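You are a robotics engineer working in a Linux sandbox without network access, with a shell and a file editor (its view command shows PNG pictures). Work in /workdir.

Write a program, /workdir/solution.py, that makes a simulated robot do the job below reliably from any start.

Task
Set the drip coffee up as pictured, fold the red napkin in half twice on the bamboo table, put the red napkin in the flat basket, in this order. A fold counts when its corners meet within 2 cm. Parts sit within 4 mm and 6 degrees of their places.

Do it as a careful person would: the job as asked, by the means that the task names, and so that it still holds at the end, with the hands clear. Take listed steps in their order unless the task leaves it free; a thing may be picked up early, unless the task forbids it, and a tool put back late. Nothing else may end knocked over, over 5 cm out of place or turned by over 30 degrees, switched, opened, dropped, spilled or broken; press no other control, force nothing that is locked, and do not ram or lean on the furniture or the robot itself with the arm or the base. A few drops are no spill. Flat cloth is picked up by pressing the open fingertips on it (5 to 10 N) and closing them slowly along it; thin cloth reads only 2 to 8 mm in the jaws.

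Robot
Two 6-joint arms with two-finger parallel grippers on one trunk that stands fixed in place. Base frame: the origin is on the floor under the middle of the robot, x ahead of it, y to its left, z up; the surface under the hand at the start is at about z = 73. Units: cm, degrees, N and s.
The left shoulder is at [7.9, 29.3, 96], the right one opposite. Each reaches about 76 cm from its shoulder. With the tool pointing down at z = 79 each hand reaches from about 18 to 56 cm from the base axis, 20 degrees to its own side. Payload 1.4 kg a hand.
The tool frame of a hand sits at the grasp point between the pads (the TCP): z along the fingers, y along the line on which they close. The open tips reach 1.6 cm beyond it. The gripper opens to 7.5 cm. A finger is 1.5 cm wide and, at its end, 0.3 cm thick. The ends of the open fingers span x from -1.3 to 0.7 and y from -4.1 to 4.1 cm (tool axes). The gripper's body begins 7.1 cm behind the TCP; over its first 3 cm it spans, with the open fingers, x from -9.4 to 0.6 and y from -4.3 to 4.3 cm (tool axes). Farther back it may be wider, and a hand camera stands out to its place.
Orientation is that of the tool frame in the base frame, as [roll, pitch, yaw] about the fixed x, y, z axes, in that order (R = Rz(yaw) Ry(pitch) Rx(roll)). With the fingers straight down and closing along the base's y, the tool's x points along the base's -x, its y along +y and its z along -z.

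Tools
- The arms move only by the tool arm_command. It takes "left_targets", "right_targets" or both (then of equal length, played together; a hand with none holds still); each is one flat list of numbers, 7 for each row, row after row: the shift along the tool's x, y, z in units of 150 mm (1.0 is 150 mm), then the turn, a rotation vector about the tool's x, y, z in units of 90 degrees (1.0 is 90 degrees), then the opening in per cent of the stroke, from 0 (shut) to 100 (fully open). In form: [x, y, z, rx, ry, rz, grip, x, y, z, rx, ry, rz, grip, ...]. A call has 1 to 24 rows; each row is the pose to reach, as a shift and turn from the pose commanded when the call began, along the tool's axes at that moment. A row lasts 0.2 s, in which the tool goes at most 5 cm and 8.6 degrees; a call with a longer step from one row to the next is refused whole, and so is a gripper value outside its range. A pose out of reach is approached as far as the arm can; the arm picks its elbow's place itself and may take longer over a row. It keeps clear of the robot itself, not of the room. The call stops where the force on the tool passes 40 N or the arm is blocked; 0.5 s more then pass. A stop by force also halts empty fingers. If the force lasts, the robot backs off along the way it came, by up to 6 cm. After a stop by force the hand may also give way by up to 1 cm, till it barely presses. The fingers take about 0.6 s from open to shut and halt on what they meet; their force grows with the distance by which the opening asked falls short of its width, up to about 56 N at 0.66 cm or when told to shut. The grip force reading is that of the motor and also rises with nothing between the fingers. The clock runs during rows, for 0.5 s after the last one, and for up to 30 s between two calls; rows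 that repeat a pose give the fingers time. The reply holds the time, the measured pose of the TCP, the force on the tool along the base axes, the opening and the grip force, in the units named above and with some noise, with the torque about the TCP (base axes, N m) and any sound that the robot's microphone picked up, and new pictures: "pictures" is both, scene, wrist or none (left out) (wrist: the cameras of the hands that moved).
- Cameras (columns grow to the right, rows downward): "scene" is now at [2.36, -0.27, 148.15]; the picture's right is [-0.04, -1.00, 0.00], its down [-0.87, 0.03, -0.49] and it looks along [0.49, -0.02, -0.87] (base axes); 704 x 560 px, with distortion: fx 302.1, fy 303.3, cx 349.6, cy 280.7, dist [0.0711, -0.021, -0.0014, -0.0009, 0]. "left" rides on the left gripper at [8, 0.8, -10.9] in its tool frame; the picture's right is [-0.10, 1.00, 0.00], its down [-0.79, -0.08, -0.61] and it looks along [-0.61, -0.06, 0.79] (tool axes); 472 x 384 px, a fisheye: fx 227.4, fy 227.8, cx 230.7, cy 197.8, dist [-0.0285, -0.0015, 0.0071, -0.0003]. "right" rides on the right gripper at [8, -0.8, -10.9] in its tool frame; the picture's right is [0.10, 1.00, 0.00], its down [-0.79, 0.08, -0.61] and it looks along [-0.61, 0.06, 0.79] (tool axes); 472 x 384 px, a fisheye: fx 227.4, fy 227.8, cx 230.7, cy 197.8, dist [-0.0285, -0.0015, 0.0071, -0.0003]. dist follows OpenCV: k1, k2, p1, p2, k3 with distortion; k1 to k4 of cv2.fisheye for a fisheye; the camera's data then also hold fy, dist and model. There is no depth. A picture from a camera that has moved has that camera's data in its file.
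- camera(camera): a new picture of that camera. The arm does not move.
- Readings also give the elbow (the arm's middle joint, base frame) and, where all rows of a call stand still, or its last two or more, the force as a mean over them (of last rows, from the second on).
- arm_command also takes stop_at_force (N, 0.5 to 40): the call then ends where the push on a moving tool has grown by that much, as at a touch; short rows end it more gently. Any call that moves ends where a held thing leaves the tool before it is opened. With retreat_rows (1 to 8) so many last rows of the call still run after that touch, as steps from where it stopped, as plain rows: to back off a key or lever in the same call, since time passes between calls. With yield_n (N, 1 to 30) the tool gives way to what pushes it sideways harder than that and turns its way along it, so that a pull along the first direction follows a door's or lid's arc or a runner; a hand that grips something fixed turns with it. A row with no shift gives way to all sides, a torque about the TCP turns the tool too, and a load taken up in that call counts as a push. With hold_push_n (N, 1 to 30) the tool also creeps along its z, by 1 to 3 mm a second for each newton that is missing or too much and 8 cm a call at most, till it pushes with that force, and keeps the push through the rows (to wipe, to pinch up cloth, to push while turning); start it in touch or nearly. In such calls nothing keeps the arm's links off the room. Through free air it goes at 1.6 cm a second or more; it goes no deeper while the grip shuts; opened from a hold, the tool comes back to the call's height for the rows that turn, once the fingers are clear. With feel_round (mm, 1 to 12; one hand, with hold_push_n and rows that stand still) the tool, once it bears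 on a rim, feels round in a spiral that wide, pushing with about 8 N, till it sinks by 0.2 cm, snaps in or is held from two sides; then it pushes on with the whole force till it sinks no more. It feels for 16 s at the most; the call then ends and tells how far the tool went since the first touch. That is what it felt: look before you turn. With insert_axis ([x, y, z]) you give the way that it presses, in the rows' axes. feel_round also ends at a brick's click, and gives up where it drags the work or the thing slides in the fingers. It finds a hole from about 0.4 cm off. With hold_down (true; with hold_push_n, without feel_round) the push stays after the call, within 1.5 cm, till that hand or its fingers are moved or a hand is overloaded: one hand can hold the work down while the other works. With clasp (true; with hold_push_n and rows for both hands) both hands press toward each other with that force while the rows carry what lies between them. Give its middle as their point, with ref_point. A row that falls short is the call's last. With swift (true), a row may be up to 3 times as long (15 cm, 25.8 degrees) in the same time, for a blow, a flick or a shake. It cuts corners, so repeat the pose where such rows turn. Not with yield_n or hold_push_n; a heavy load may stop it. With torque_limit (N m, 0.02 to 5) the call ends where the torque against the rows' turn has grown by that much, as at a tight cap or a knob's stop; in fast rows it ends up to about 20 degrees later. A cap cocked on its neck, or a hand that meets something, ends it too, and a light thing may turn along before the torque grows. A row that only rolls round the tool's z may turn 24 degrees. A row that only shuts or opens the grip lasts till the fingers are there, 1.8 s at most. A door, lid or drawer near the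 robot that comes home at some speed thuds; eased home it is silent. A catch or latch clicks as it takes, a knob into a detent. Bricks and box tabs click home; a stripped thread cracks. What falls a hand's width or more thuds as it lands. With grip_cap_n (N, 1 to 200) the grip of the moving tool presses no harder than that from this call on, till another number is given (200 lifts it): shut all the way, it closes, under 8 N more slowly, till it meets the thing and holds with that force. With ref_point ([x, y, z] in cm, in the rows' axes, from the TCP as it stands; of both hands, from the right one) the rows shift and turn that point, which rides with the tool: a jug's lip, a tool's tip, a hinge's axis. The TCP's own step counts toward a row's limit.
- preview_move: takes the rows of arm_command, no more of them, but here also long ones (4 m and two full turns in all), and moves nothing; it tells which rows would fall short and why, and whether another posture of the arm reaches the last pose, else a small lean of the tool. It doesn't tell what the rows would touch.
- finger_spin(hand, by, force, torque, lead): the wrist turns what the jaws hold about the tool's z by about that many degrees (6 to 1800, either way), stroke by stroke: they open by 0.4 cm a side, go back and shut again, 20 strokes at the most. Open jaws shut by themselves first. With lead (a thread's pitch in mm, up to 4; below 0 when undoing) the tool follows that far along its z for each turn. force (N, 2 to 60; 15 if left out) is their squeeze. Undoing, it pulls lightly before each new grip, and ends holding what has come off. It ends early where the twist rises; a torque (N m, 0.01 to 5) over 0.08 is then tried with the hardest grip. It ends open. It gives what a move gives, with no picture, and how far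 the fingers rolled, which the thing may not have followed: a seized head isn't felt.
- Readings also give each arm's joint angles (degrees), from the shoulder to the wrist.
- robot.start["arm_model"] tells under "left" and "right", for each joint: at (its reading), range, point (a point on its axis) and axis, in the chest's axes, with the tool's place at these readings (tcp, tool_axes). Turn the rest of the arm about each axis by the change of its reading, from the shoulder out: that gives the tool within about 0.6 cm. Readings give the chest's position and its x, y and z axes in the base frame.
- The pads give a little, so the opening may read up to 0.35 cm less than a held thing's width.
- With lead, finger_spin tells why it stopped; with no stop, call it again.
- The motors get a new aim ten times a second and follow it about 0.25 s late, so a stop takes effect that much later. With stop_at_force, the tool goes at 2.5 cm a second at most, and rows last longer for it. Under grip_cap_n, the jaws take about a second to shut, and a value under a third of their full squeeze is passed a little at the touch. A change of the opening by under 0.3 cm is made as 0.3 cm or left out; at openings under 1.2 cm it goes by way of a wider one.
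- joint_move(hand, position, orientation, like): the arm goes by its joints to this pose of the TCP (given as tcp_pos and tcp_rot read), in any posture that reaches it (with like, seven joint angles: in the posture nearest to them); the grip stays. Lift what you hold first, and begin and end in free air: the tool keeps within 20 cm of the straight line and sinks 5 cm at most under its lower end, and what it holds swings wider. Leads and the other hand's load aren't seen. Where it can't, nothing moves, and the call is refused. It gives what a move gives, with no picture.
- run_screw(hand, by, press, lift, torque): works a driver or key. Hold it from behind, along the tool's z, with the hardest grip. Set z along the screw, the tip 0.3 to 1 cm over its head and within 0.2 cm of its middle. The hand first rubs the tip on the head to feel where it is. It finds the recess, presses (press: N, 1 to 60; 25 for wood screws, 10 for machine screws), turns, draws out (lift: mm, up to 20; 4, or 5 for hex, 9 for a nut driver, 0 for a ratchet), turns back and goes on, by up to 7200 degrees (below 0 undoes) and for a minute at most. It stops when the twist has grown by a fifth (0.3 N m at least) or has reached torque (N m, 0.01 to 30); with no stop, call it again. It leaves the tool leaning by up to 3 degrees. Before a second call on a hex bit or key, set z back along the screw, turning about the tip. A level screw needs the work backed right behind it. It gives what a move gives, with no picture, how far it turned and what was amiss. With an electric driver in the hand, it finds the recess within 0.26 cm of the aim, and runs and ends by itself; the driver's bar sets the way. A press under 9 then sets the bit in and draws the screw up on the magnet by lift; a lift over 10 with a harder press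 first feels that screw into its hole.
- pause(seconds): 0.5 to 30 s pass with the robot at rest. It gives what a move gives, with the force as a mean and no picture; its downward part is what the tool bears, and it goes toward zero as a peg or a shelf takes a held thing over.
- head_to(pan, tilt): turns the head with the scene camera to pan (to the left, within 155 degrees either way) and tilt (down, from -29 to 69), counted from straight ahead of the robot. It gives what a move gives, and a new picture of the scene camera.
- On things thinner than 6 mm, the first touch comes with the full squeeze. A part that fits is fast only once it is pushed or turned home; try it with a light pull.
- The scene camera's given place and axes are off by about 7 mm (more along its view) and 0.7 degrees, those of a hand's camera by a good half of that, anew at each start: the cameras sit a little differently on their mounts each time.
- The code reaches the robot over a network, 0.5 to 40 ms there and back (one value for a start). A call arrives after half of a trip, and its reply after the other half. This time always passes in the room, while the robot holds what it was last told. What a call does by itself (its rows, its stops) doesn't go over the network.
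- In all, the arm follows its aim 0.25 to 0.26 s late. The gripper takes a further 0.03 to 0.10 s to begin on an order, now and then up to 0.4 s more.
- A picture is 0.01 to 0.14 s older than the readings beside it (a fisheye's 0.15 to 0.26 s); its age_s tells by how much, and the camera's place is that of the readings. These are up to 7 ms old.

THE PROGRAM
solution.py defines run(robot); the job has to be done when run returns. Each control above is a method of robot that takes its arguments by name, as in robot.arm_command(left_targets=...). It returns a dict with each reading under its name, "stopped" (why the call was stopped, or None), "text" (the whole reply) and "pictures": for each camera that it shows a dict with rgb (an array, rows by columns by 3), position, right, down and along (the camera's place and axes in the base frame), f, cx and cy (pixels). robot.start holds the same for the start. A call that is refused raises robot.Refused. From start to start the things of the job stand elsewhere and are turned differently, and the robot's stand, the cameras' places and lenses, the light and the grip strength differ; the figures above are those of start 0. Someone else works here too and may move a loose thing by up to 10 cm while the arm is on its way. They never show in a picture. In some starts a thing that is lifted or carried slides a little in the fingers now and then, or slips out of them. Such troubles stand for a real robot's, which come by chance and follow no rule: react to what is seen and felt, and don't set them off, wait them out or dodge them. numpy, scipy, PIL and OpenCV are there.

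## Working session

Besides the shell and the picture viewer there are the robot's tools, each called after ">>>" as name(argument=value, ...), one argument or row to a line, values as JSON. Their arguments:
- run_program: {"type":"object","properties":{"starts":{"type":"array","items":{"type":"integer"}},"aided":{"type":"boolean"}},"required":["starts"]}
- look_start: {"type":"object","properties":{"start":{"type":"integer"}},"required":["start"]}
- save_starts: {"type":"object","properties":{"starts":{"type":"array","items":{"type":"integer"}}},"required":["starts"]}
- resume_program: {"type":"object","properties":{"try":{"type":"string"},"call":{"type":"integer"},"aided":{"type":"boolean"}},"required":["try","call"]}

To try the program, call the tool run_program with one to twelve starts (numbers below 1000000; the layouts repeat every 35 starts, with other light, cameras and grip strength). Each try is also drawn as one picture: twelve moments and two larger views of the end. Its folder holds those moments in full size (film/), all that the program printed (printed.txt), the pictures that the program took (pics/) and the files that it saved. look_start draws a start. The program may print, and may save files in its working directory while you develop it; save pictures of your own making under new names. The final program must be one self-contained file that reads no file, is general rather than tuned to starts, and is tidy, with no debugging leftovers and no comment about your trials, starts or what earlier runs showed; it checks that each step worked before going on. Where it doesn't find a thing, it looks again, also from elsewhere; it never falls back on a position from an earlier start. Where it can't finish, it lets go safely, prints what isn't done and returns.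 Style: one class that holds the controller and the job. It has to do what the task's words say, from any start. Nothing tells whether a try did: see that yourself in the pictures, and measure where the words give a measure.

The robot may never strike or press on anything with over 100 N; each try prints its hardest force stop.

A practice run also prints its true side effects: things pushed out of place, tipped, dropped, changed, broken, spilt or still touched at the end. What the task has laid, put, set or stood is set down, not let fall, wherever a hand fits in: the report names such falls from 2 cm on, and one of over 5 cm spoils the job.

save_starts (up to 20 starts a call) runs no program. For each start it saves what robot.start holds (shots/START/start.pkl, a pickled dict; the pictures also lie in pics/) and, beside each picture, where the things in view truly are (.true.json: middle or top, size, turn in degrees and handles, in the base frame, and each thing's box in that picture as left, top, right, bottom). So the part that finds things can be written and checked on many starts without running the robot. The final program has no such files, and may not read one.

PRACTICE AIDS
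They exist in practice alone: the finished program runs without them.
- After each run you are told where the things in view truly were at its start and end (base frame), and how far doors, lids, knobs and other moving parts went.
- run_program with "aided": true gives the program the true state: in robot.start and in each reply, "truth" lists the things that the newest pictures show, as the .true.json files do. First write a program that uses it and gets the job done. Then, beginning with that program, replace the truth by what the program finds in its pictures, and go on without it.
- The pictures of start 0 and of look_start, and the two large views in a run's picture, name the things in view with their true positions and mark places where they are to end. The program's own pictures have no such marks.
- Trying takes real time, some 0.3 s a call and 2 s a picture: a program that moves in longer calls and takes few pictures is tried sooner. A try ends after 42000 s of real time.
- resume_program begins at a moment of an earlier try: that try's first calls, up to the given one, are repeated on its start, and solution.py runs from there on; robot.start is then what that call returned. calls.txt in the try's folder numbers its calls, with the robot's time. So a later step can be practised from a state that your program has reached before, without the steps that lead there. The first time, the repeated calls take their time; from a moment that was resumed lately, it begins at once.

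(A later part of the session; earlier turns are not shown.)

```bash
cd /workdir; cat src/10_geom.py src/40_plan.py
```

```text
"""Sets up the drip coffee, folds the red napkin twice and lays it in the flat basket.

The arms' readings are off by degrees, so one Kalman filter holds the errors of the arms and the
cameras together with the poses of the things. Each picture updates it by fitting the things' edges.
Units are cm and degrees; a pose is a 4 x 4 matrix.
"""
import contextlib
import itertools

import cv2
import numpy as np
from numpy.linalg import norm

TABLE = 73.0
SIDE = {'left': -1, 'right': 1}
JOINT_LOW = np.array([-148, -88, 14, -88, 2, -118])
JOINT_HIGH = np.array([173, 118, 175, 88, 178, 118])
STROKE = 7.5
TIP = 1.6


# ---------------------------------------------------------------- poses and the arm's kinematics

def turn(axis, angle):
    c, s = np.cos(np.radians(angle)), np.sin(np.radians(angle))
    i, j = (axis + 1) % 3, (axis + 2) % 3
    pose = np.eye(4)
    pose[i, i], pose[i, j], pose[j, i], pose[j, j] = c, -s, s, c
    return pose


def shift(x=0.0, y=0.0, z=0.0):
    pose = np.eye(4)
    pose[:3, 3] = x, y, z
    return pose


def invert(pose):
    back = np.eye(4)
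    back[:3, :3] = pose[:3, :3].T
    back[:3, 3] = -pose[:3, 3] @ pose[:3, :3]
    return back


def carry(pose, points):
    return np.asarray(points) @ pose[:3, :3].T + pose[:3, 3]


def twist(vector):
    """The pose for a shift and a rotation vector."""
    pose = shift(*vector[:3])
    pose[:3, :3] = cv2.Rodrigues(np.radians(np.asarray(vector[3:], float)))[0]
    return pose


def untwist(pose):
    axis = np.array([pose[2, 1] - pose[1, 2], pose[0, 2] - pose[2, 0], pose[1, 0] - pose[0, 1]]) / 2
    sine = max(norm(axis), 1e-12)
    angle = np.degrees(np.arctan2(sine, (np.trace(pose) - 2) / 2))
    return np.concatenate([pose[:3, 3], axis * angle / sine])


def blend(start, end, share):
    return start @ twist(untwist(invert(start) @ end) * share)


def heading(vector):
    return np.degrees(np.arctan2(vector[1], vector[0]))


def tool_pose(point, yaw, lean=0.0):
    """Fingers down, then leaning so that they point toward the heading yaw."""
    return shift(*point) @ turn(2, yaw) @ turn(1, 180 - lean)


FLANGE_TO_TOOL = shift(16.63, 0, -4.4) @ turn(1, 90)


def links(hand, q):
    """The poses of the arm's six joints and of the tool."""
    s = SIDE[hand]
    steps = [shift(6, -30 * s, 96) @ turn(2, s * q[0]), shift(2) @ turn(1, q[1]),
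             shift(z=26.4) @ turn(1, q[2] - 90), shift(24.5, 0, 6) @ turn(1, q[3]),
             shift(7.4) @ turn(2, s * (90 - q[4])), turn(0, s * q[5]), FLANGE_TO_TOOL]
    return list(itertools.accumulate(steps, np.matmul))


def joints(hand, pose):
    """The joint angles for a tool pose; out of reach, the elbow is straight."""
    s = SIDE[hand]
    wrist = shift(-6, 30 * s, -96) @ pose @ invert(FLANGE_TO_TOOL)
    swing = heading(wrist[:2, 3])
    wrist = turn(2, -swing) @ wrist
    yaw, pitch = np.degrees(np.arcsin(np.clip(wrist[1, 0], -1, 1))), heading([wrist[0, 0], -wrist[2, 0]])
    roll = heading((turn(2, -yaw) @ turn(1, -pitch) @ wrist)[1:3, 1])
    out, _, up = wrist[:3, 3] - [2, 0, 0] - 7.4 * turn(1, pitch)[:3, 0]
    upper, fore = 26.4, np.hypot(24.5, 6)
    bend = np.arccos(np.clip((out ** 2 + up ** 2 - upper ** 2 - fore ** 2) / (2 * upper * fore), -1, 1))
    shoulder = heading([up, out]) - heading([upper + fore * np.cos(bend), fore * np.sin(bend)])
    elbow = np.degrees(bend) + heading([24.5, 6])
    return np.array([s * swing, shoulder, elbow, pitch - shoulder - elbow + 90, 90 - s * yaw, s * roll])


def body_room(hand, q):
    """How far the wrist and the hand keep from the robot's own cross beam and shoulder post."""
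    chain = links(hand, q)
    points = np.vstack([chain[3][:3, 3], chain[4][:3, 3], carry(chain[6], [[-4.4, 0, -9], [-2, 0, -3], [7, 0, -11]])])
    beam = norm(np.maximum(abs(points - [0, 0, 83.2]) - [15, 42.5, 0.45], 0), axis=1)
    post = np.hypot(norm(points[:, :2] - [6, -30 * SIDE[hand]], axis=1) - 4, np.maximum(abs(points[:, 2] - 92) - 7, 0))
    return (np.minimum(beam, post) - [6.5, 8.5, 8.8, 7, 4.4]).min()


def leeway(hand, pose):
    """Degrees to the nearest joint limit; the last of the elbow's stretch and the robot's body count as limits."""
    q = joints(hand, pose)
    return min((q - JOINT_LOW).min(), (JOINT_HIGH - q).min(), (q[2] - 26) / 2, 2 * body_room(hand, q) - 2)


def joint_loads(hand, q):
    """The torques (N m) of the arm's own weight."""
    chain = links(hand, q)
    spots = [link[:3, 3] for link in chain]
    masses = [(1, 1.5, (spots[1] + spots[2]) / 2), (2, 1.0, (spots[2] + spots[3]) / 2),
              (3, 0.5, (spots[3] + spots[4]) / 2), (5, 0.9, carry(chain[6], [-3, 0, -9]))]
    s = SIDE[hand]
    loads = []
    for i, (axis, sign) in enumerate([(2, s), (1, 1), (1, 1), (1, 1), (2, -s), (0, s)]):
        lever = sum(kg * (middle - spots[i]) for link, kg, middle in masses if link >= i)
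        loads.append(sign * chain[i][:3, axis] @ np.cross(lever, [0, 0, -0.0981]))
    return np.array(loads)


def derive(function, x, used, step=0.01):
    """A function's value and its Jacobian, which is worked out in the used columns only."""
    value = function(x)
    slope = np.zeros((len(value), len(x)))
    for i in used:
        moved = x.copy()
        moved[i] += step
        slope[:, i] = (function(moved) - value) / step
    return value, slope


# ---------------------------------------------------------------- room to move

# The coffee in the card's order: each part's support, its height on it, and how deep it dips in.
STACKING = {'tumbler': ('server', BOARD, 0.7), 'phin': ('tumbler', 7.25, 0.55), 'press': ('phin', 1.95, 4.15),
            'lid': ('phin', 5.4, 0.7), 'pot': ('server', BOARD, 0.7), 'tea': ('server', BOARD, 0.7)}
# How each part is held: its width in the jaws and the height of the fingertips on it.
GRIPS = {'tumbler': (5.5, 5.2), 'phin': (5.4, 3.5), 'press': (1.2, 2.7), 'lid': (1.45, 1.8),
         'pot': (4.1, 2.3), 'tea': (4.6, 2.3)}
PAD = np.array([-0.35, 0, 0.9])
GRIP_FORCE = 35
# Flat things as rounded boxes: corner radius, bottom, top and half the straight lengths.
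SLABS = {'server': [(2.07, 0, RING_TOP, 6.4, 4.7)], 'basket': [(1.5, 0, 2.4, 8.5, 8.5)],
         'napkin': [(0.1, 0, 0.1, 15, 15)], 'card': [(0.1, 0, 31, 5, 28)], 'table': [(0.1, -30, 0, 200, 200)]}
CARD = shift(8.3) @ turn(1, 28) @ shift(5)  # it leans back, close behind the server
HAND_BALLS = np.array([[x, y, -8.6, 1.3] for x in (-0.6, -4.4, -8.2) for y in (-3.9, 0, 3.9)]
                      + [[-4.4, 0, z, 3.3] for z in (-12, -17, -22)]
                      + [[8.7, 0.8, -12.2, 2.3], [8.7, -0.8, -12.2, 2.3], [5, 0, -13, 1.3], [2, 0, -13, 1.3]])
FINGER_BALLS = np.array([[0.7 - r - share * (2 - 2 * r + 0.86 * (TIP - z)), r, z, r] for share in (0, 0.5, 1)
                         for z, r in ((1.4, 0.2), (0, 0.3), (-1.5, 0.45), (-3, 0.75), (-4.5, 1.1), (-6, 1.3))])


def opening(name):
    return min(GRIPS[name][0] + 2.2, STROKE)


def seat(name, poses):
    support, height, _ = STACKING[name]
    return poses[support] @ shift(*SEATS.get(name, (0, 0))[:2], height)


def supports(name):
    return {STACKING[name][0]} | supports(STACKING[name][0]) if name in STACKING else set()


def grip_pose(name, foot, yaw, lean):
    """The tool's pose for holding a part that stands upright at foot."""
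    pose = tool_pose([0, 0, 0], yaw, lean)
    axis, lowest = carry(pose, PAD), carry(pose, [0.5, 0, TIP])
    return shift(*(foot - [axis[0], axis[1], lowest[2] - GRIPS[name][1]])) @ pose


def distance(balls, name, pose):
    """The least distance of balls (x, y, z, radius in the last axis) from a thing."""
    points = carry(invert(pose), balls[..., :3])
    least = np.inf
    for radius, bottom, top, *straight in BODIES.get(name) or SLABS[name]:
        out = norm(np.maximum(abs(points[..., :2]) - (straight or 0), 0), axis=-1) - radius
        up = np.maximum(points[..., 2] - top, bottom - points[..., 2])
        gap = np.hypot(np.maximum(out, 0), np.maximum(up, 0)) + np.minimum(np.maximum(out, up), 0)
        least = min(least, (gap - balls[..., 3]).min())
    return least


def clearance(tools, gap, poses, spared=(), load=None):
    """The least distance of the hand from the things, over the given tool poses.

    load is a held part's name and pose in the tool. It and the fingers' ends may touch the spared things.
    """
    fingers = np.vstack([(FINGER_BALLS + [0, gap / 2, 0, 0]) * [1, side, 1, 1] for side in (1, -1)])
    ends, body = fingers[fingers[:, 2] > -2], np.vstack([fingers[fingers[:, 2] <= -2], HAND_BALLS])
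    if load:
        rim = [[r * np.cos(a), r * np.sin(a), z] for r, bottom, top in BODIES[load[0]] for z in (bottom, top)
               for a in np.arange(10) * np.pi / 5]
        ends = np.vstack([ends, np.column_stack([carry(load[1], rim), np.zeros(len(rim))])])
    balls = np.vstack([body, ends])
    balls = np.array([np.column_stack([carry(tool, balls[:, :3]), balls[:, 3]]) for tool in tools])
    return min(distance(balls[:, :len(body)] if name in spared else balls, name, pose)
               for name, pose in poses.items() if not (load and name == load[0]))


def outward(hand, point):
    """The level direction from a shoulder to a point."""
    way = np.array([point[0] - 6, point[1] + 30 * SIDE[hand], 0])
    return way / norm(way)


def best_yaw(hand, name, foot, lean, poses, spared, rise):
    """The merit and the yaw of the best way to come down on a part's place by rise."""
    options = [(-np.inf, 0.0)]
    for swing in range(-90, 91, 10):
        yaw = heading(outward(hand, foot)) + swing
        tools = [shift(z=z) @ grip_pose(name, foot, yaw, lean) for z in (0, rise / 2, rise)]
        slack = min(leeway(hand, tools[0]), leeway(hand, tools[2]))
        if slack > 2:
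            room = clearance(tools, opening(name), poses, spared)
            merit = min(room, 1.2) * 2 + min(room, 3) * 0.3 + min(slack, 10) / 8 - abs(swing) / 150
            options.append((merit - 10 * (room < 0.4), yaw))
    return max(options)


def plan_part(name, poses, hands=SIDE):
    """The best merit, hand, lean, and yaws for taking and for setting a part; the merit is over 0 if it can be done."""
    others = {other: pose for other, pose in poses.items() if other != name}
    plans = []
    for hand, lean in itertools.product(hands, range(10, 57, 4)):
        down, yaw_down = best_yaw(hand, name, seat(name, poses)[:3, 3], lean, others, supports(name),
                                  STACKING[name][2] + 1)
        if down > -5:
            up, yaw_up = best_yaw(hand, name, poses[name][:3, 3], lean, others, supports(name), 4)
            plans.append((min(up, down) + 0.2 * max(up, down) - lean / 50, hand, lean, yaw_up, yaw_down))
    return max(plans, default=(-np.inf, None, 0, 0, 0))


def plan_coffee(poses, names):
    """The merit of the worst step in setting up these parts."""
    poses, merits = dict(poses), []
    for name in names:
        merits.append(plan_part(name, poses)[0])
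        poses[name] = seat(name, poses)
    return min(merits)


def steps_between(start, end, stride, angle):
    change = untwist(invert(start) @ end)
    return int(np.ceil(max(norm(change[:3]) / stride, norm(change[3:]) / angle, 1e-6)))


def plan_route(hand, start, goal, gap, poses, spared=(), load=None):
    """Waypoints that rise, cross and come down, as low as the things allow; and their clearance."""
    def raised(pose, height, back):
        low, out = pose[2, 3], outward(hand, pose[:3, 3])
        pose = shift(*-back * out) @ shift(z=max(height - low, 0)) @ pose
        for _ in range(20):
            q = joints(hand, pose)
            step = (float(body_room(hand, q) < 2.5) - (q[2] < 30)) * out - [0, 0, q[3] > 85 and pose[2, 3] > low + 1]
            if not step.any():
                break
            pose = shift(*step) @ pose
        return pose

    wanted = min(2.5, clearance([start, goal], gap, poses, spared, load) - 0.1)
    lowest, routes = max(start[2, 3], goal[2, 3]), []
    for height, back in itertools.product(np.arange(lowest, max(lowest + 5, 103), 2), (0, 5, 10)):
        way = [start, raised(start, height, 0), raised(goal, height, back), goal]
        if back:
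            way.insert(3, raised(goal, min(height, goal[2, 3] + 4), 0))
        tools = [blend(a, b, share) for a, b in zip(way, way[1:])
                 for share in np.linspace(0, 1, steps_between(a, b, 1.5, 6) + 1)[1:]]
        over = [tool for tool in tools if min(norm((tool - end)[:2, 3]) for end in (start, goal)) > 1.5]
        room = min(clearance(tools, gap, poses, spared, load) - wanted,
                   clearance(over, gap, poses, (), load) - min(wanted, 1.5) if over else 0)
        room += min(0, min(leeway(hand, tool) for tool in tools) - 0.5)
        routes.append((room, way[1:]))
        if room >= 0:
            break
    room, way = max(routes, key=lambda route: route[0])
    return way, room + wanted


# Cloth is pinched with this opening, the outer fingertip just off the hem; the jaws gather what lies between.
PINCH, FLAP = 6.5, 6.1
TIPS = np.array([0.2, 0, TIP])


def tips_pose(spot, yaw, lean):
    return shift(*spot) @ tool_pose([0, 0, 0], yaw, lean) @ shift(*-TIPS)


def least_lean(hand, spot, yaw, least, reading=lambda pose: pose):
    """The least lean with which the fingertips reach a spot with ease, and the leeway that it leaves."""
    options = []
    for lean in range(least, 46, 2):
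        options.append((lean, leeway(hand, reading(tips_pose(spot, yaw, lean)))))
        if options[-1][1] > 4:
            break
    return max(options, key=lambda option: min(option[1], 4) - option[0] / 12)


def hem_frame(start, end, along):
    """A frame on the hem from start to end, along cm from its middle, with x pointing into the cloth."""
    return shift(*(start + end)[:2] / 2, TABLE) @ turn(2, heading(end - start) + 90) @ shift(y=along)


def fold_frames(corners, side, along):
    """The frames of a grip on one side's hem and of where the fold lays it, both with x the way it goes."""
    a, b, c, d = np.roll(corners, -side, 0)
    return hem_frame(a, b, along), hem_frame(d, c, along)


def facing(hand, frame, crosswise):
    """The yaw with the jaws across a hem: the hands face each other, or a single one faces ahead."""
    wanted = 90 * SIDE[hand] if crosswise else 0
    return wanted + (heading(frame[:2, 1]) - wanted + 90) % 180 - 90


def plan_first_fold(corners, edge, poses, inset):
    """The side to take, each hand's grip on it, and the shift of the napkin that brings the rest into reach."""
    plans = []
    for side, way in ((0, -1), (2, 1)):
        grips = {hand: way * SIDE[hand] * (15.1 - inset) for hand in SIDE}
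        for pull, aside in itertools.product(range(0, 26, 2), (0, 0.2, 0.4)):
            move = np.array([way * pull, -aside * pull, 0])
            half = (corners + move)[[side - 1, side - 2]]
            half = np.vstack([half, half + (corners[side] - corners[side - 1]) / 2])
            merit = min(half[:, 0].min() - edge - 2, 0) - 0.02 * pull - 0.5 * aside
            merit += min(min(distance(np.column_stack([half, [0] * 4]), name, poses[name]) for name in ('server', 'basket')) - 3, 0)
            for hand, along in grips.items():
                start, end = fold_frames(corners, side, along)
                end = shift(*move) @ end
                for frame, x, z in ((start, PINCH / 2, 0), (end, -22, 6), (end, 2, 1)):
                    lean, slack = least_lean(hand, carry(frame, [x, 0, z]), facing(hand, frame, True), round(5.5 * inset - 2))
                    merit += min(slack - 4, 0) - lean / 30
            plans.append((merit, side, grips, move))
    return max(plans, key=lambda plan: plan[0])[1:]
```

```bash
cd /workdir; cat src/50_class.py src/60_coffee.py
```

```text
# ---------------------------------------------------------------- the controller and the job

# The filter's blocks of six numbers, each with its mean and standard deviation at the start. A joint's
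# error is an offset, a sag under its load, a lag behind its last motion, and a play that any move renews.
ARM_ERRORS = {'offset': ([0] * 6, [1.5, 1.5, 1.5, 2, 2, 3]),
              'sag': ([0, 0.03, 0.1, 0.8, 0.8, 0], [0, 0.12, 0.25, 0.7, 0.7, 0.2]),
              'lag': ([0.12, 0.03, 0.03, 0, 0.05, 0.05], [0.06, 0.05, 0.06, 0.06, 0.07, 0.05]),
              'play': ([0] * 6, [0.07, 0.08, 0.1, 0.2, 0.25, 0.15]),
              'mount': ([0] * 6, [0.25, 0.25, 0.45, 0.4, 0.4, 0.4])}
BLOCKS = {'scene': ([0] * 6, [0.7, 0.7, 1.0, 0.7, 0.7, 0.7]), 'glance': ([0] * 6, [0.08] * 6),
          **{(hand, kind): prior for hand in SIDE for kind, prior in ARM_ERRORS.items()},
          **{name: ([0] * 6, [0] * 6) for name in (*RINGS, 'napkin')}}
SLOT = {key: slice(6 * i, 6 * i + 6) for i, key in enumerate(BLOCKS)}
# The share of a thing's edges that a picture has to show for it to count as seen.
SEEN = {'server': 0.6, 'phin': 0.5, 'lid': 0.55, 'tea': 0.5, 'press': 0.5, 'pot': 0.45, 'tumbler': 0.4,
        'basket': 0.45, 'napkin': 0.55}
# The score that a search's find has to reach.
FOUND = {'server': 0.5, 'phin': 0.35, 'lid': 0.45, 'tea': 0.18, 'press': 0.38, 'pot': 0.25, 'tumbler': 0.24, 'basket': 0.38}


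class Job:
    """A step that can't be done raises RuntimeError; the job then lets go, looks again and tries anew."""

    def __init__(self, robot):
        self.robot, self.reading = robot, robot.start
        self.x = np.concatenate([mean for mean, _ in BLOCKS.values()]).astype(float)
        self.spread = np.diag(np.concatenate([sigma for _, sigma in BLOCKS.values()]) ** 2)
        self.anchor, self.holder, self.fixtures, self.missed = {}, {}, {'table': shift(z=TABLE)}, set()
        self.aim = {hand: self.read(hand) for hand in SIDE}
        self.gap = {hand: self.reading[hand + '_finger_gap'] for hand in SIDE}
        self.q = {hand: joints(hand, self.read(hand)) for hand in SIDE}
        self.loads = {hand: joint_loads(hand, self.q[hand]) for hand in SIDE}
        self.sense = {hand: np.zeros(6) for hand in SIDE}
        self.mount = {hand: invert(self.read(hand)) @ camera_pose(robot.start['pictures'][hand]) for hand in SIDE}
        self.pictures, self.seen, self.placed, self.adrift = {}, set(), [], set()

    # ------------------------------------------------------------ the belief

    def read(self, hand):
        roll, pitch, yaw = self.reading[hand + '_tcp_rot']
        return shift(*self.reading[hand + '_tcp_pos']) @ turn(2, yaw) @ turn(1, pitch) @ turn(0, roll)

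    def joint_errors(self, hand, x, loads):
        offset, sag, lag, play = (x[SLOT[hand, kind]] for kind in ('offset', 'sag', 'lag', 'play'))
        return offset + sag * loads - lag * self.sense[hand] + play

    def tool(self, hand, x=None):
        """Where the hand truly is."""
        x = self.x if x is None else x
        return links(hand, self.q[hand] + self.joint_errors(hand, x, self.loads[hand]))[-1]

    def reading_for(self, hand, pose):
        """What the hand reads when it truly is at pose."""
        q = joints(hand, pose)
        return links(hand, q - self.joint_errors(hand, self.x, joint_loads(hand, q)))[-1]

    def eye(self, camera, x=None):
        x = self.x if x is None else x
        if camera == 'scene':
            return self.pictures['scene']['pose'] @ twist(x[SLOT['scene']] + x[SLOT['glance']])
        return self.tool(camera, x) @ self.mount[camera] @ twist(x[SLOT[camera, 'mount']])

    def pose(self, name, x=None):
        x = self.x if x is None else x
        local = self.anchor[name] @ twist(x[SLOT[name]])
        return self.tool(self.holder[name], x) @ local if self.holder.get(name) else local

    def poses(self):
        return {**self.fixtures, **{name: self.pose(name) for name in self.anchor}}

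    def columns(self, *owners):
        """The filter's entries that belong to these things, hands or cameras."""
        owners += ('glance',) * ('scene' in owners) + tuple(self.holder.get(owner) for owner in owners)
        return [i for key, slot in SLOT.items() if (key if isinstance(key, str) else key[0]) in owners
                for i in range(slot.start, slot.stop)]

    def learn(self, miss, *owners):
        """Updates the filter with the knowledge that miss(x) is a standard normal error."""
        prior = self.x
        for _ in range(3):
            value, slope = derive(miss, self.x, self.columns(*owners))
            gain = np.linalg.solve(slope @ self.spread @ slope.T + np.eye(len(value)), slope @ self.spread).T
            before, self.x = self.x, prior - gain @ (value - slope @ (self.x - prior))
            if abs(self.x - before).max() < 0.3:
                break
        rest = np.eye(len(prior)) - gain @ slope
        self.spread = rest @ self.spread @ rest.T + gain @ gain.T

    def forget(self, key, kept, sigma):
        """Keeps only a share of what is known of a block, and adds new doubt."""
        slot, kept = SLOT[key], np.broadcast_to(kept, 6)
        self.x[slot] *= kept
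        self.spread[slot] *= kept[:, None]
        self.spread[:, slot] *= kept
        self.spread[slot, slot] += np.diag(np.square(sigma))

    def put(self, name, pose, sigma):
        self.anchor[name], self.holder[name] = pose, None
        self.forget(name, 0, sigma)

    def loosen(self, name, slide, angle):
        """Allows for a thing's having moved: over its support, or between the pads."""
        if self.holder[name]:
            lever = invert(self.anchor[name]) @ shift(*PAD)
            slope = derive(lambda v: untwist(lever @ twist(v) @ invert(lever)), np.zeros(6), range(6))[1]
            slope *= [slide, 0.005, slide, angle / 10, angle, angle / 10]
            self.spread[SLOT[name], SLOT[name]] += slope @ slope.T
        elif self.pose(name)[2, 3] > TABLE + 0.6:
            self.forget(name, 1, [slide / 2, slide / 2, slide / 2, angle, angle, 0])
        else:
            self.forget(name, 1, [slide, slide, 0, 0, 0, angle])

    def hand_over(self, name, holder):
        """Lets a thing ride with a hand from now on, or with none."""
        def local(x):
            return (invert(self.tool(holder, x)) if holder else np.eye(4)) @ self.pose(name, x)

        anchor, change = local(self.x), np.eye(len(self.x))
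        change[SLOT[name]] = derive(lambda x: untwist(invert(anchor) @ local(x)), self.x, self.columns(name, holder))[1]
        self.spread = change @ self.spread @ change.T
        self.x[SLOT[name]] = 0
        self.anchor[name], self.holder[name] = anchor, holder

    def note(self, reply):
        self.reading = reply
        for hand in SIDE:
            q = joints(hand, self.read(hand))
            moved, self.q[hand] = q - self.q[hand], q
            if abs(moved).max() > 0.12:
                self.loads[hand] = joint_loads(hand, q)
                self.sense[hand] = np.clip(self.sense[hand] + moved / 0.2, -1, 1)
                kept = np.exp(-abs(moved) / 1.0 - 0.1)
                self.forget((hand, 'play'), kept, np.sqrt(1 - kept ** 2) * ARM_ERRORS['play'][1])
                self.forget((hand, 'offset'), 1, np.full(6, 0.015 * np.sqrt(abs(moved).max())))
                for name in (name for name, holder in self.holder.items() if holder == hand):
                    self.loosen(name, 0.02 + 0.003 * abs(moved).max(), 0.2 + 0.03 * abs(moved).max())

    # ------------------------------------------------------------ looking

    def develop(self, camera, picture):
        picture = self.pictures[camera] = dict(picture, planes=colour_planes(picture['rgb']))
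        if camera == 'scene':
            picture.update(pose=camera_pose(picture), clear=np.ones(picture['planes'].shape[:2], np.float32))
            self.forget('glance', 0, BLOCKS['glance'][1])
        else:
            tool = invert(self.eye(camera)) @ self.tool(camera)
            picture['clear'] = hand_mask(picture, tool, self.reading[camera + '_finger_gap'])
        picture['tint'] = table_tint(picture)
        return picture

    def register(self, picture, relative, edges_at, enough, *owners):
        """Fits edges whose pose in the camera's frame is relative(x), and learns from them if enough are found."""
        guess = relative(self.x)
        slope = derive(lambda x: untwist(invert(guess) @ relative(x)), self.x, self.columns(*owners))[1]
        pose, share, evidence = fit_edges(picture, guess, slope @ self.spread @ slope.T, edges_at)
        if share >= enough:
            self.learn(lambda x: evidence[0] @ untwist(invert(pose) @ relative(x)) - evidence[1], *owners)
        return share >= enough

    def see_fingers(self, hand, picture):
        """Learns from the fingers' outline how the camera sits on the hand."""
        picture = dict(picture, planes=colour_planes(picture['rgb']), clear=np.ones(picture['rgb'].shape[:2], 'f4'))
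        edges = finger_edges(self.reading[hand + '_finger_gap'])
        return self.register(picture, lambda x: invert(self.mount[hand] @ twist(x[SLOT[hand, 'mount']])),
                             lambda _: edges, 0.6, hand)

    def see(self, camera, name):
        """Looks for a thing in a camera's last picture: True if seen, False if it isn't there, None if unsure."""
        picture, eye, poses = self.pictures[camera], self.eye(camera), self.poses()

        def edges_at(pose):
            edges = unhidden_edges(name, {**poses, name: eye @ pose}, eye[:3, 3])
            if len(edges) == 0:
                return edges
            return edges[sample(picture['clear'], project(picture, carry(pose, edges[:, :3]))) > 0.9]

        def relative(x):
            return invert(self.eye(camera, x)) @ self.pose(name, x)

        guess = relative(self.x)
        shown, whole = len(edges_at(guess)), len(thing_edges(name, invert(guess)[:3, 3]))
        if shown < max(10, 0.3 * whole):
            return None
        if self.register(picture, relative, edges_at, SEEN[name], camera, name):
            return True
        if name in self.placed or shown < 0.6 * whole and not self.holder[name]:
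            return None
        spread = self.spread.copy()
        self.loosen(name, 0.8, 6)
        if self.register(picture, relative, edges_at, SEEN[name] + 0.1, camera, name):
            return True
        self.spread = spread
        return False

    def observe(self, camera, picture):
        """Updates the belief from a picture, and returns the things that it showed."""
        self.develop(camera, picture)
        results = {name: self.see(camera, name) for name in SEEN if name in self.anchor}
        self.seen = {name for name, result in results.items() if result}
        self.missed = self.missed - self.seen | {name for name, result in results.items() if result is False}
        return self.seen

    def survey(self):
        """Parks the hands and finds with the scene camera what is not where it was thought to be."""
        for pan, tilt, aside in ((-6, 58, 0), (-14, 62, 5), (4, 54, 8)):
            for hand in SIDE:
                self.park(hand, aside)
            self.note(self.robot.head_to(pan=pan, tilt=tilt))
            seen = self.observe('scene', self.reading['pictures']['scene'])
            lost = [name for name in FOUND if name not in seen and name not in self.placed and not self.holder.get(name)]
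            for name in list(lost):
                others = {other: self.pose(other) for other in self.anchor if other not in lost}
                for score, pose in find_on_table(self.pictures['scene'], self.eye('scene'), name):
                    middle = np.append(carry(pose, [0, 0, 0.6]), 1.0)
                    if score > FOUND[name] and all(distance(middle, *other) > 0 for other in others.items()):
                        self.put(name, pose, [1, 1, 0.02, 0.1, 0.1, 3])
                        self.see('scene', name)
                        self.missed.discard(name)
                        lost.remove(name)
                        break
            if not lost:
                return
        raise RuntimeError('not found: ' + ', '.join(lost))

    # ------------------------------------------------------------ moving

    def play(self, rows, look=False, **options):
        """Sends rows of (commanded pose, opening in cm) for one or both hands; tells whether all of them ran."""
        count = len(next(iter(rows.values())))
        for first in range(0, count, 24):
            targets = {}
            for hand, line in rows.items():
                back = invert(self.aim[hand])
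                targets[hand + '_targets'] = [
                    float(value) for pose, gap in line[first:first + 24]
                    for value in (*untwist(back @ pose) / np.repeat([15, 90], 3), np.clip(100 * gap / STROKE, 0, 100))]
            last = first + 24 >= count
            self.note(self.robot.arm_command(pictures='wrist' if look and last else 'none', **targets, **options))
            cut = self.reading['stopped'] or 'out of reach' in self.reading['text']
            for hand, line in rows.items():
                self.aim[hand], self.gap[hand] = line[first:first + 24][-1]
                if cut or 'hold_push_n' in options:
                    self.aim[hand] = self.read(hand)
                    self.adrift.add(hand)
            for name, holder in self.holder.items():
                if holder and self.gap[holder] == 0 and not self.holds(holder, name):
                    self.hand_over(name, None)
                    self.put(name, shift(*self.pose(name)[:2, 3], TABLE), [2, 2, 0.02, 0.1, 0.1, 3])
                    self.missed.add(name)
                    raise RuntimeError(f'the {name} slipped out of the fingers')
            if cut:
                return False
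        for hand in rows if look else []:
            self.observe(hand, self.reading['pictures'][hand])
        return True

    def settle(self, hand):
        """Makes the commanded pose known again after a call that left it unknown. For free air only."""
        if hand in self.adrift:
            self.aim[hand] = self.read(hand)
            with contextlib.suppress(self.robot.Refused):
                self.note(self.robot.joint_move(hand=hand, position=self.reading[hand + '_tcp_pos'],
                                                orientation=self.reading[hand + '_tcp_rot'],
                                                like=self.reading[hand + '_joint angles']))
                self.adrift.discard(hand)

    def glide(self, ways, gap=None, speed=3.0, look=False, rest=0, **options):
        """Moves hands together through commanded poses, easing into and out of each."""
        rows = {hand: [] for hand in ways}
        for leg in range(len(next(iter(ways.values())))):
            ends = {hand: ([self.aim[hand]] + way)[leg:leg + 2] for hand, way in ways.items()}
            if all(abs(a - b).max() < 1e-3 for a, b in ends.values()):
                continue
            cruise = max(steps_between(a, b, speed, 2.7 * speed) for a, b in ends.values())
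            pace = np.minimum(1, (np.minimum(np.arange(cruise + 2), np.arange(cruise + 2)[::-1]) + 1) / 3)
            pace = pace if cruise > 1 else np.ones(1)
            for hand, (a, b) in ends.items():
                rows[hand] += [blend(a, b, share) for share in np.cumsum(pace) / pace.sum()]
        for hand, line in rows.items():
            line += [ways[hand][-1]] * max(rest, 2 * look, len(line) == 0)
        return self.play({hand: [(pose, self.gap[hand] if gap is None else gap) for pose in line]
                          for hand, line in rows.items()}, look, **options)

    def go(self, hand, *poses, **options):
        """Moves a hand through true poses."""
        return self.glide({hand: [self.reading_for(hand, pose) for pose in poses]}, **options)

    def nudge(self, hand, pose, wiggle=0.0, **options):
        """Corrects a hand by what it lacks of a true pose nearby, so that friction is made up for.

        The command never lies more than a light push under the hand. A wiggle circles round it on the way.
        """
        wanted = self.reading_for(hand, pose)
        lead = untwist(invert(wanted) @ self.aim[hand] @ invert(self.tool(hand)) @ pose)
        lead *= np.repeat([min(1, 1.0 / (norm(lead[:3]) + 1e-9)), min(1, 1.0 / (norm(lead[3:]) + 1e-9))], 3)
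        aim = wanted @ twist(lead)
        aim[2, 3] = max(aim[2, 3], self.read(hand)[2, 3] - 1.1)
        if wiggle:
            phases = np.linspace(0, np.pi, 22)
            way = [shift(*wiggle * np.sin(a) ** 0.5 * turn(2, np.degrees(6 * a))[:2, 0]) @ aim for a in phases[:-1]]
            return self.play({hand: [(pose, self.gap[hand]) for pose in way + [aim] * 3]}, **options)
        return self.glide({hand: [aim]}, **{'speed': 0.7, **options})

    def load(self, hand):
        for name, holder in self.holder.items():
            if holder == hand:
                return name, invert(self.tool(hand)) @ self.pose(name)
        return None

    def travel(self, hand, goal, spared=(), **options):
        """Takes a hand to a true pose, over whatever stands between."""
        gap = max(self.reading[hand + '_finger_gap'], options.get('gap') or 0)
        way, _ = plan_route(hand, self.tool(hand), goal, gap, self.poses(), spared, self.load(hand))
        if hand in self.adrift or options.get('gap', STROKE) < gap - 0.1:
            self.go(hand, way.pop(0))
            self.settle(hand)
        if not self.go(hand, *way, **options):
            raise RuntimeError('the arm did not get to where it was sent')

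    def park(self, hand, aside=0):
        """Takes a hand out of the scene camera's way; what it holds stays upright."""
        goal = tool_pose([22 - aside / 2, -(41 + aside) * SIDE[hand], 100], -20 * SIDE[hand])
        if self.load(hand):
            lean = np.degrees(np.arccos(-self.tool(hand)[2, 2]))
            goal = tool_pose([28, -(50 + aside) * SIDE[hand], 93], -40 * SIDE[hand], lean)
        if norm((self.tool(hand) - goal)[:3, 3]) > 3.5:
            self.travel(hand, goal)

    def fingers(self, hand, gap, rows=3, **options):
        line = [(self.aim[hand], value) for value in np.linspace(self.reading[hand + '_finger_gap'], gap, rows + 1)[1:]]
        return self.play({hand: line + line[-1:] * 2}, **options)

    # ------------------------------------------------------------ the coffee

    def off_seat(self, name):
        """A part's distance from its place, level and in height, and its tilt."""
        miss = invert(seat(name, self.poses())) @ self.pose(name)
        return norm(miss[:2, 3]), miss[2, 3], np.degrees(np.arccos(min(miss[2, 2], 1)))

    def between_pads(self, hand, name, x):
        held = invert(self.tool(hand, x)) @ self.pose(name, x)
        return np.array([carry(held, [0, 0, GRIPS[name][1] + 1])[1] / 0.06, held[1, 2] / np.radians(0.7)])

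    def holds(self, hand, name):
        return abs(self.reading[hand + '_finger_gap'] - GRIPS[name][0]) < 0.7

    def withdraw(self, hand, rise, **options):
        """Draws a hand back from a thing: upward, and along the fingers where they lean."""
        start = self.tool(hand)
        back = -start[:3, 2] * [1, 1, 0]
        self.go(hand, shift(*(back * rise * 0.7)) @ shift(z=rise) @ start, speed=1.5, **options)

    def take(self, name, hand, yaw, lean):
        """Grips a part and lifts it a little."""
        def grip(rise=0.0):
            return shift(z=rise) @ grip_pose(name, self.pose(name)[:3, 3], yaw, lean)

        self.park('left' if hand == 'right' else 'right')
        above = HEIGHTS[name] - GRIPS[name][1] + 3
        planned = self.pose(name)[:3, 3]
        self.travel(hand, grip(above), gap=opening(name), look=True)
        if name in self.missed or norm(self.pose(name)[:3, 3] - planned) > 1.5:
            raise RuntimeError(f'the {name} has been moved')
        self.go(hand, grip(above), grip(0.3), speed=1.5, look=True)
        for _ in range(5):
            if name not in self.missed and (abs(grip() - self.tool(hand))[:3, 3] < [0.2, 0.2, 0.3]).all():
                break
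            self.nudge(hand, grip(), look=True)
        if name in self.missed or norm((grip() - self.tool(hand))[:3, 3]) > 0.7:
            raise RuntimeError(f'the {name} is not between the fingers')
        self.fingers(hand, GRIPS[name][0] + 0.5, 2, grip_cap_n=GRIP_FORCE)
        self.fingers(hand, 0, 1, grip_cap_n=GRIP_FORCE)
        if not self.holds(hand, name):
            raise RuntimeError(f'the fingers missed the {name}')
        self.forget(name, 1, [0.15, 0.15, 0.03, 1.5, 1.5, 0])
        self.learn(lambda x: self.between_pads(hand, name, x), hand, name)
        self.hand_over(name, hand)
        self.go(hand, shift(z=2) @ self.tool(hand), speed=1.0, look=True)

    def holding_at(self, hand, foot, yaw):
        """The hand's pose that has the held part upright at foot."""
        back = invert(self.load(hand)[1])
        return shift(*foot) @ turn(2, yaw + 90 - heading(back[:2, 1])) @ back

    def let_go(self, name, hand, rest):
        """Opens the fingers on a part that should come to rest at the given pose, and looks at it."""
        self.fingers(hand, GRIPS[name][0] + 0.5, 3)
        self.put(name, rest, [0.12, 0.12, 0.1, 1.5, 1.5, 0])
        self.fingers(hand, min(GRIPS[name][0] + 1.3, STROKE), 2, look=True)
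        self.withdraw(hand, HEIGHTS[name] - GRIPS[name][1] + 2, look=True)

    def set_down(self, name, hand, yaw):
        """Brings the held part over its place, lowers it in and lets go."""
        depth = STACKING[name][2]

        def over(rise):
            return self.holding_at(hand, seat(name, self.poses())[:3, 3] + [0, 0, rise], yaw)

        def step(rise, wiggle=0.0):
            for support in supports(name):
                self.loosen(support, 0.02 + wiggle / 5, 0.15)
            self.nudge(hand, over(rise), wiggle, look=True)
            return self.off_seat(name)[:2]

        self.travel(hand, over(depth + 2), supports(name), speed=2.0, look=True)
        if 'server' in self.missed:
            self.survey()
            self.travel(hand, over(depth + 2), supports(name), speed=2.0, look=True)
        level, height, _ = self.off_seat(name)
        for attempt in range(4):
            for _ in range(7):
                if level < 0.1 and height < depth + 1.0:
                    break
                level, height = step(max(depth + 0.6, height - 0.7))
            stalls = 0
            while height > (0.5 if name == 'press' else 0.15) and stalls < (1 if height < 0.3 else 4):
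                before = height
                level, height = step(max(height - 0.9, -0.2), 0.17 * max(stalls - 1 + attempt, 0) * (stalls > 0))
                stalls += height > before - 0.12
            if height < max(0.35, depth / 4):
                break
            level, height = step(depth + 1.2)
        else:
            raise RuntimeError(f'the {name} does not go into its place')
        self.let_go(name, hand, seat(name, self.poses()))

    def put_back(self, hand):
        """Stands a held part on a free spot of the table."""
        name = self.load(hand)[0]
        yaw, foot = heading(-self.tool(hand)[:2, 0]), self.origin
        self.travel(hand, self.holding_at(hand, foot + [0, 0, 1.5], yaw), speed=2.0, look=True)
        for _ in range(5):
            if self.pose(name)[2, 3] > foot[2] + 0.15:
                self.nudge(hand, self.holding_at(hand, foot, yaw), look=True)
        self.let_go(name, hand, shift(*self.pose(name)[:2, 3], foot[2]))

    def place(self, name):
        merit, hand, lean, yaw_up, yaw_down = plan_part(name, self.poses())
        if merit < 0:
            raise RuntimeError(f'there is no room to handle the {name}')
        self.origin = self.pose(name)[:3, 3]
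        self.take(name, hand, yaw_up, lean)
        self.set_down(name, hand, yaw_down)
        level, height, tilt = self.off_seat(name)
        if level > 0.3 or abs(height) > 0.35 or tilt > 4 or name in self.missed:
            raise RuntimeError(f'the {name} does not sit in its place')
        self.placed.append(name)
```

>>> run_program(
  starts=[146,163,166,161,152,173],
  aided=true,
)

```text
start 146: the program ran to its end; ended at 165 s after 64 calls; force stops 0; side effects: none; picture: runs/020_start146/film.png
truly, at the start (base frame, cm): coffee server middle [56.1, -22.8, 73.9], turned -94.0 degrees; small tumbler middle [38.5, -13.8, 76.9], turned -152.0 degrees; phin cup middle [31.0, -23.6, 76.0], turned -172.0 degrees; phin press middle [29.7, -13.2, 75.0], turned -174.0 degrees; phin lid middle [42.5, -23.5, 74.5], turned -86.0 degrees; milk pot middle [33.9, -31.6, 75.3], turned -95.0 degrees; small tea cup middle [42.5, -32.3, 75.1], turned -91.0 degrees; red napkin middle [45.2, 7.6, 73.0], its own corners [[29.3, 23.1, 73.1], [29.8, -7.2, 73.1], [60.2, -7.3, 73.1], [59.6, 23.0, 73.1]], 100% lying open; bamboo table top [60.0, 21.5, 73.0], turned -90.0 degrees; guest basket top [42.6, -47.4, 73.4], turned -85.0 degrees; flat basket middle [42.6, -47.4, 74.2], turned -85.0 degrees; coffee leaflet middle [75.3, -23.4, 86.3], turned -90.0 degrees
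truly, at the end (base frame, cm): coffee server middle [56.1, -22.8, 73.9], turned -94.0 degrees; small tumbler middle [38.6, -13.8, 76.9], turned -154.0 degrees; phin cup middle [31.0, -23.6, 76.0], turned -172.0 degrees; phin press middle [29.7, -13.2, 75.0], turned -174.0 degrees; phin lid middle [42.5, -23.5, 74.5], turned -86.0 degrees; milk pot middle [33.9, -31.6, 75.3], turned -95.0 degrees; small tea cup middle [42.5, -32.3, 75.1], turned -91.0 degrees; red napkin middle [43.0, -46.7, 74.1], its own corners [[42.0, -53.0, 75.9], [45.8, -52.7, 76.6], [50.3, -53.7, 73.5], [49.1, -51.9, 76.6]], 25% lying open; bamboo table top [60.0, 21.5, 73.0], turned -90.0 degrees; guest basket top [42.6, -47.4, 73.4], turned -85.0 degrees; flat basket middle [42.6, -47.4, 74.2], turned -85.0 degrees; teal t-shirt middle [51.6, 50.5, 73.2], its own corners (two of the hem, then the upper outer ends) [[29.7, 32.3, 73.2], [27.3, 65.5, 73.2], [61.3, 76.5, 73.3], [64.8, 26.2, 73.3]], the middle of its top edge [71.8, 52.0, 73.2], 100% lying open

start 163: the program ran to its end; ended at 170 s after 66 calls; force stops 0; side effects: none; picture: runs/020_start163/film.png
truly, at the start (base frame, cm): coffee server middle [64.5, -23.6, 73.9], turned 3.0 degrees; small tumbler middle [50.1, -15.2, 76.9], turned -70.0 degrees; phin cup middle [39.2, -22.4, 76.0], turned -93.0 degrees; phin press middle [35.1, -14.2, 75.0], turned -88.0 degrees; phin lid middle [50.3, -24.1, 74.5], turned -83.0 degrees; milk pot middle [34.9, -33.9, 75.3], turned 174.0 degrees; small tea cup middle [44.4, -31.7, 75.1], turned -102.0 degrees; red napkin middle [48.0, 6.5, 73.0], its own corners [[32.0, 21.8, 73.1], [32.7, -8.4, 73.1], [63.1, -8.2, 73.1], [62.3, 22.0, 73.1]], 100%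 lying open; bamboo table top [65.0, 21.5, 73.0], turned -90.0 degrees; guest basket top [51.0, -47.1, 73.4], turned -87.0 degrees; flat basket middle [51.0, -47.1, 74.2], turned -87.0 degrees
truly, at the end (base frame, cm): coffee server middle [64.5, -23.6, 73.9], turned 3.0 degrees; small tumbler middle [50.2, -16.3, 76.9], turned -68.0 degrees; phin cup middle [39.2, -22.4, 76.0], turned -93.0 degrees; phin press middle [35.1, -14.2, 75.0], turned -88.0 degrees; phin lid middle [50.3, -24.1, 74.5], turned -83.0 degrees; milk pot middle [34.9, -33.9, 75.3], turned 174.0 degrees; small tea cup middle [44.4, -31.7, 75.1], turned -102.0 degrees; red napkin middle [48.1, -45.4, 74.4], its own corners [[41.1, -49.7, 76.3], [50.9, -53.5, 74.0], [55.8, -52.6, 73.5], [53.8, -50.9, 74.8]], 24% lying open; bamboo table top [65.0, 21.5, 73.0], turned -90.0 degrees; guest basket top [51.0, -47.1, 73.4], turned -87.0 degrees; flat basket middle [51.0, -47.1, 74.2], turned -87.0 degrees; teal t-shirt middle [56.6, 50.5, 73.2], its own corners (two of the hem, then the upper outer ends) [[34.7, 32.3, 73.2], [32.3, 65.5, 73.2], [66.3, 76.5, 73.3], [69.8, 26.2, 73.3]], the middle of its top edge [76.8, 52.0, 73.2], 100% lying open

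start 166: the program ran to its end; ended at 137 s after 55 calls; force stops 0; side effects: guest napkin is still touched; picture: runs/020_start166/film.png
truly, at the start (base frame, cm): coffee server middle [55.0, -18.4, 73.9], turned -89.0 degrees; small tumbler middle [39.3, -9.7, 76.9], turned -95.0 degrees; phin cup middle [33.0, -18.7, 76.0], turned -90.0 degrees; phin press middle [30.8, -8.3, 75.0], turned -68.0 degrees; phin lid middle [42.7, -18.6, 74.5], turned -80.0 degrees; milk pot middle [28.8, -34.7, 75.3], turned 38.0 degrees; small tea cup middle [34.2, -26.8, 75.1], turned -85.0 degrees; red napkin middle [41.1, 11.3, 73.0], its own corners [[25.7, 27.3, 73.1], [25.2, -2.9, 73.1], [55.5, -4.1, 73.1], [56.1, 26.2, 73.1]], 100% lying open; bamboo table top [60.0, 26.5, 73.0], turned -90.0 degrees; guest basket top [44.1, -43.2, 73.4], turned -88.0 degrees; flat basket middle [44.1, -43.2, 74.2], turned -88.0 degrees
truly, at the end (base frame, cm): coffee server middle [55.0, -18.4, 73.9], turned -89.0 degrees; small tumbler middle [39.5, -11.1, 76.9], turned -92.0 degrees; phin cup middle [33.0, -18.7, 76.0], turned -90.0 degrees; phin press middle [30.8, -8.3, 75.0], turned -68.0 degrees; phin lid middle [42.7, -18.6, 74.5], turned -80.0 degrees; milk pot middle [28.8, -34.7, 75.3], turned 38.0 degrees; small tea cup middle [34.2, -26.8, 75.1], turned -85.0 degrees; red napkin middle [39.2, 5.3, 73.6], its own corners [[43.2, -1.6, 74.5], [41.2, -1.7, 73.5], [47.7, 0.1, 73.1], [39.5, 7.9, 73.5]], 26% lying open; bamboo table top [60.0, 26.5, 73.0], turned -90.0 degrees; guest basket top [44.1, -43.2, 73.4], turned -88.0 degrees; coffee leaflet middle [78.4, -24.4, 86.3], turned -77.0 degrees; teal t-shirt middle [51.6, 55.5, 73.2],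 its own corners (two of the hem, then the upper outer ends) [[29.7, 37.3, 73.2], [27.3, 70.5, 73.2], [61.3, 81.5, 73.3], [64.8, 31.2, 73.3]], the middle of its top edge [71.8, 57.0, 73.2], 100% lying open; flat basket middle [44.1, -43.2, 74.2], turned -88.0 degrees

start 161: the program ran to its end; ended at 173 s after 68 calls; force stops 0; side effects: none; picture: runs/020_start161/film.png
truly, at the start (base frame, cm): coffee server middle [59.7, -15.0, 73.9], turned -89.0 degrees; small tumbler middle [47.1, -10.2, 76.9], turned -113.0 degrees; phin cup middle [37.8, -18.5, 76.0], turned -93.0 degrees; phin press middle [36.2, -9.0, 75.0], turned 55.0 degrees; phin lid middle [47.8, -19.0, 74.5], turned -90.0 degrees; milk pot middle [37.2, -26.2, 75.3], turned -87.0 degrees; small tea cup middle [44.1, -26.6, 75.1], turned 98.0 degrees; red napkin middle [47.5, 12.2, 73.0], its own corners [[31.3, 27.3, 73.1], [32.4, -2.9, 73.1], [62.8, -2.3, 73.1], [61.6, 27.9, 73.1]], 100% lying open; bamboo table top [65.0, 26.5, 73.0], turned -90.0 degrees; guest basket top [47.9, -42.0, 73.4], turned -85.0 degrees; flat basket middle [47.9, -42.0, 74.2], turned -85.0 degrees
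truly, at the end (base frame, cm): coffee server middle [59.7, -15.0, 73.9], turned -89.0 degrees; small tumbler middle [47.1, -10.3, 76.9], turned -113.0 degrees; phin cup middle [37.8, -18.5, 76.0], turned -93.0 degrees; phin press middle [36.2, -9.0, 75.0], turned 55.0 degrees; phin lid middle [47.8, -19.0, 74.5], turned -90.0 degrees; milk pot middle [37.2, -26.2, 75.3], turned -87.0 degrees; small tea cup middle [44.1, -26.6, 75.1], turned 98.0 degrees; red napkin middle [47.3, -37.7, 74.6], its own corners [[53.3, -46.2, 73.5], [49.0, -45.9, 74.4], [58.0, -29.2, 73.3], [54.1, -46.2, 74.8]], 32% lying open; bamboo table top [65.0, 26.5, 73.0], turned -90.0 degrees; guest basket top [47.9, -42.0, 73.4], turned -85.0 degrees; flat basket middle [47.9, -42.0, 74.2], turned -85.0 degrees; teal t-shirt middle [56.6, 55.5, 73.2], its own corners (two of the hem, then the upper outer ends) [[34.7, 37.3, 73.2], [32.3, 70.5, 73.2], [66.3, 81.5, 73.3], [69.8, 31.2, 73.3]], the middle of its top edge [76.8, 57.0, 73.2], 100% lying open

start 152: the program ran to its end; ended at 168 s after 63 calls; force stops 0; side effects: none; picture: runs/020_start152/film.png
truly, at the start (base frame, cm): coffee server middle [61.4, -17.6, 73.9], turned -85.0 degrees; small tumbler middle [43.5, -9.9, 76.9], turned 165.0 degrees; phin cup middle [38.9, -18.8, 76.0], turned 0.0 degrees; phin press middle [32.5, -11.2, 75.0], turned -7.0 degrees; phin lid middle [47.8, -19.0, 74.5], turned -90.0 degrees; milk pot middle [34.2, -27.9, 75.3], turned 20.0 degrees; small tea cup middle [43.3, -27.2, 75.1], turned -78.0 degrees; red napkin middle [48.7, 11.4, 73.0], its own corners [[33.3, 27.4, 73.1], [32.8, -2.9, 73.1], [63.2, -3.9, 73.1], [63.6, 26.3, 73.1]], 100% lying open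; bamboo table top [65.0, 26.5, 73.0], turned -90.0 degrees; guest basket top [46.0, -42.3, 73.4], turned -90.0 degrees; flat basket middle [46.0, -42.3, 74.2], turned -90.0 degrees
truly, at the end (base frame, cm): coffee server middle [61.4, -17.6, 73.9], turned -85.0 degrees; small tumbler middle [43.7, -12.0, 76.9], turned 170.0 degrees; phin cup middle [38.9, -18.8, 76.0], turned 0.0 degrees; phin press middle [32.5, -11.2, 75.0], turned -7.0 degrees; phin lid middle [47.8, -19.0, 74.5], turned -90.0 degrees; milk pot middle [34.2, -27.9, 75.3], turned 20.0 degrees; small tea cup middle [43.3, -27.2, 75.1], turned -78.0 degrees; red napkin middle [44.6, -40.4, 75.3], its own corners [[46.5, -44.1, 73.5], [43.1, -47.3, 74.1], [51.1, -47.0, 73.5], [49.2, -47.0, 76.0]], 21% lying open; bamboo table top [65.0, 26.5, 73.0], turned -90.0 degrees; guest basket top [46.0, -42.3, 73.4], turned -90.0 degrees; flat basket middle [46.0, -42.3, 74.2], turned -90.0 degrees

start 173: the program ran to its end; ended at 135 s after 54 calls; force stops 0; side effects: none; picture: runs/020_start173/film.png
truly, at the start (base frame, cm): coffee server middle [60.7, -21.8, 73.9], turned -89.0 degrees; small tumbler middle [39.8, -8.9, 76.9], turned -177.0 degrees; phin cup middle [33.0, -22.6, 76.0], turned -89.0 degrees; phin press middle [30.8, -9.4, 75.0], turned -63.0 degrees; phin lid middle [47.6, -17.5, 74.5], turned -94.0 degrees; milk pot middle [26.6, -32.8, 75.3], turned 9.0 degrees; small tea cup middle [42.1, -28.4, 75.1], turned -89.0 degrees; red napkin middle [48.6, 12.1, 73.0], its own corners [[33.4, 28.2, 73.1], [32.6, -2.0, 73.1], [62.9, -3.4, 73.1], [63.7, 26.8, 73.1]], 100% lying open; bamboo table top [60.0, 26.5, 73.0], turned -90.0 degrees; guest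 basket top [41.3, -43.1, 73.4], turned -85.0 degrees; flat basket middle [41.3, -43.1, 74.2], turned -85.0 degrees
truly, at the end (base frame, cm): coffee server middle [60.7, -21.8, 73.9], turned -89.0 degrees; small tumbler middle [39.8, -8.9, 76.9], turned -177.0 degrees; phin cup middle [33.0, -22.6, 76.0], turned -89.0 degrees; phin press middle [30.8, -9.4, 75.0], turned -63.0 degrees; phin lid middle [47.6, -17.5, 74.5], turned -94.0 degrees; small tea cup middle [42.1, -28.4, 75.1], turned -89.0 degrees; red napkin middle [42.8, 4.5, 73.8], its own corners [[40.3, -1.1, 74.4], [43.1, -4.1, 73.4], [50.4, -2.7, 73.2], [48.2, 2.1, 76.2]], 28% lying open; bamboo table top [60.0, 26.5, 73.0], turned -90.0 degrees; guest basket top [41.3, -43.1, 73.4], turned -85.0 degrees; coffee leaflet middle [81.9, -11.6, 86.3], turned -85.0 degrees; teal t-shirt middle [51.6, 55.5, 73.2], its own corners (two of the hem, then the upper outer ends) [[29.7, 37.3, 73.2], [27.3, 70.5, 73.2], [61.3, 81.5, 73.3], [64.8, 31.2, 73.3]], the middle of its top edge [71.8, 57.0, 73.2], 100% lying open; flat basket middle [41.3, -43.1, 74.2], turned -85.0 degrees
```

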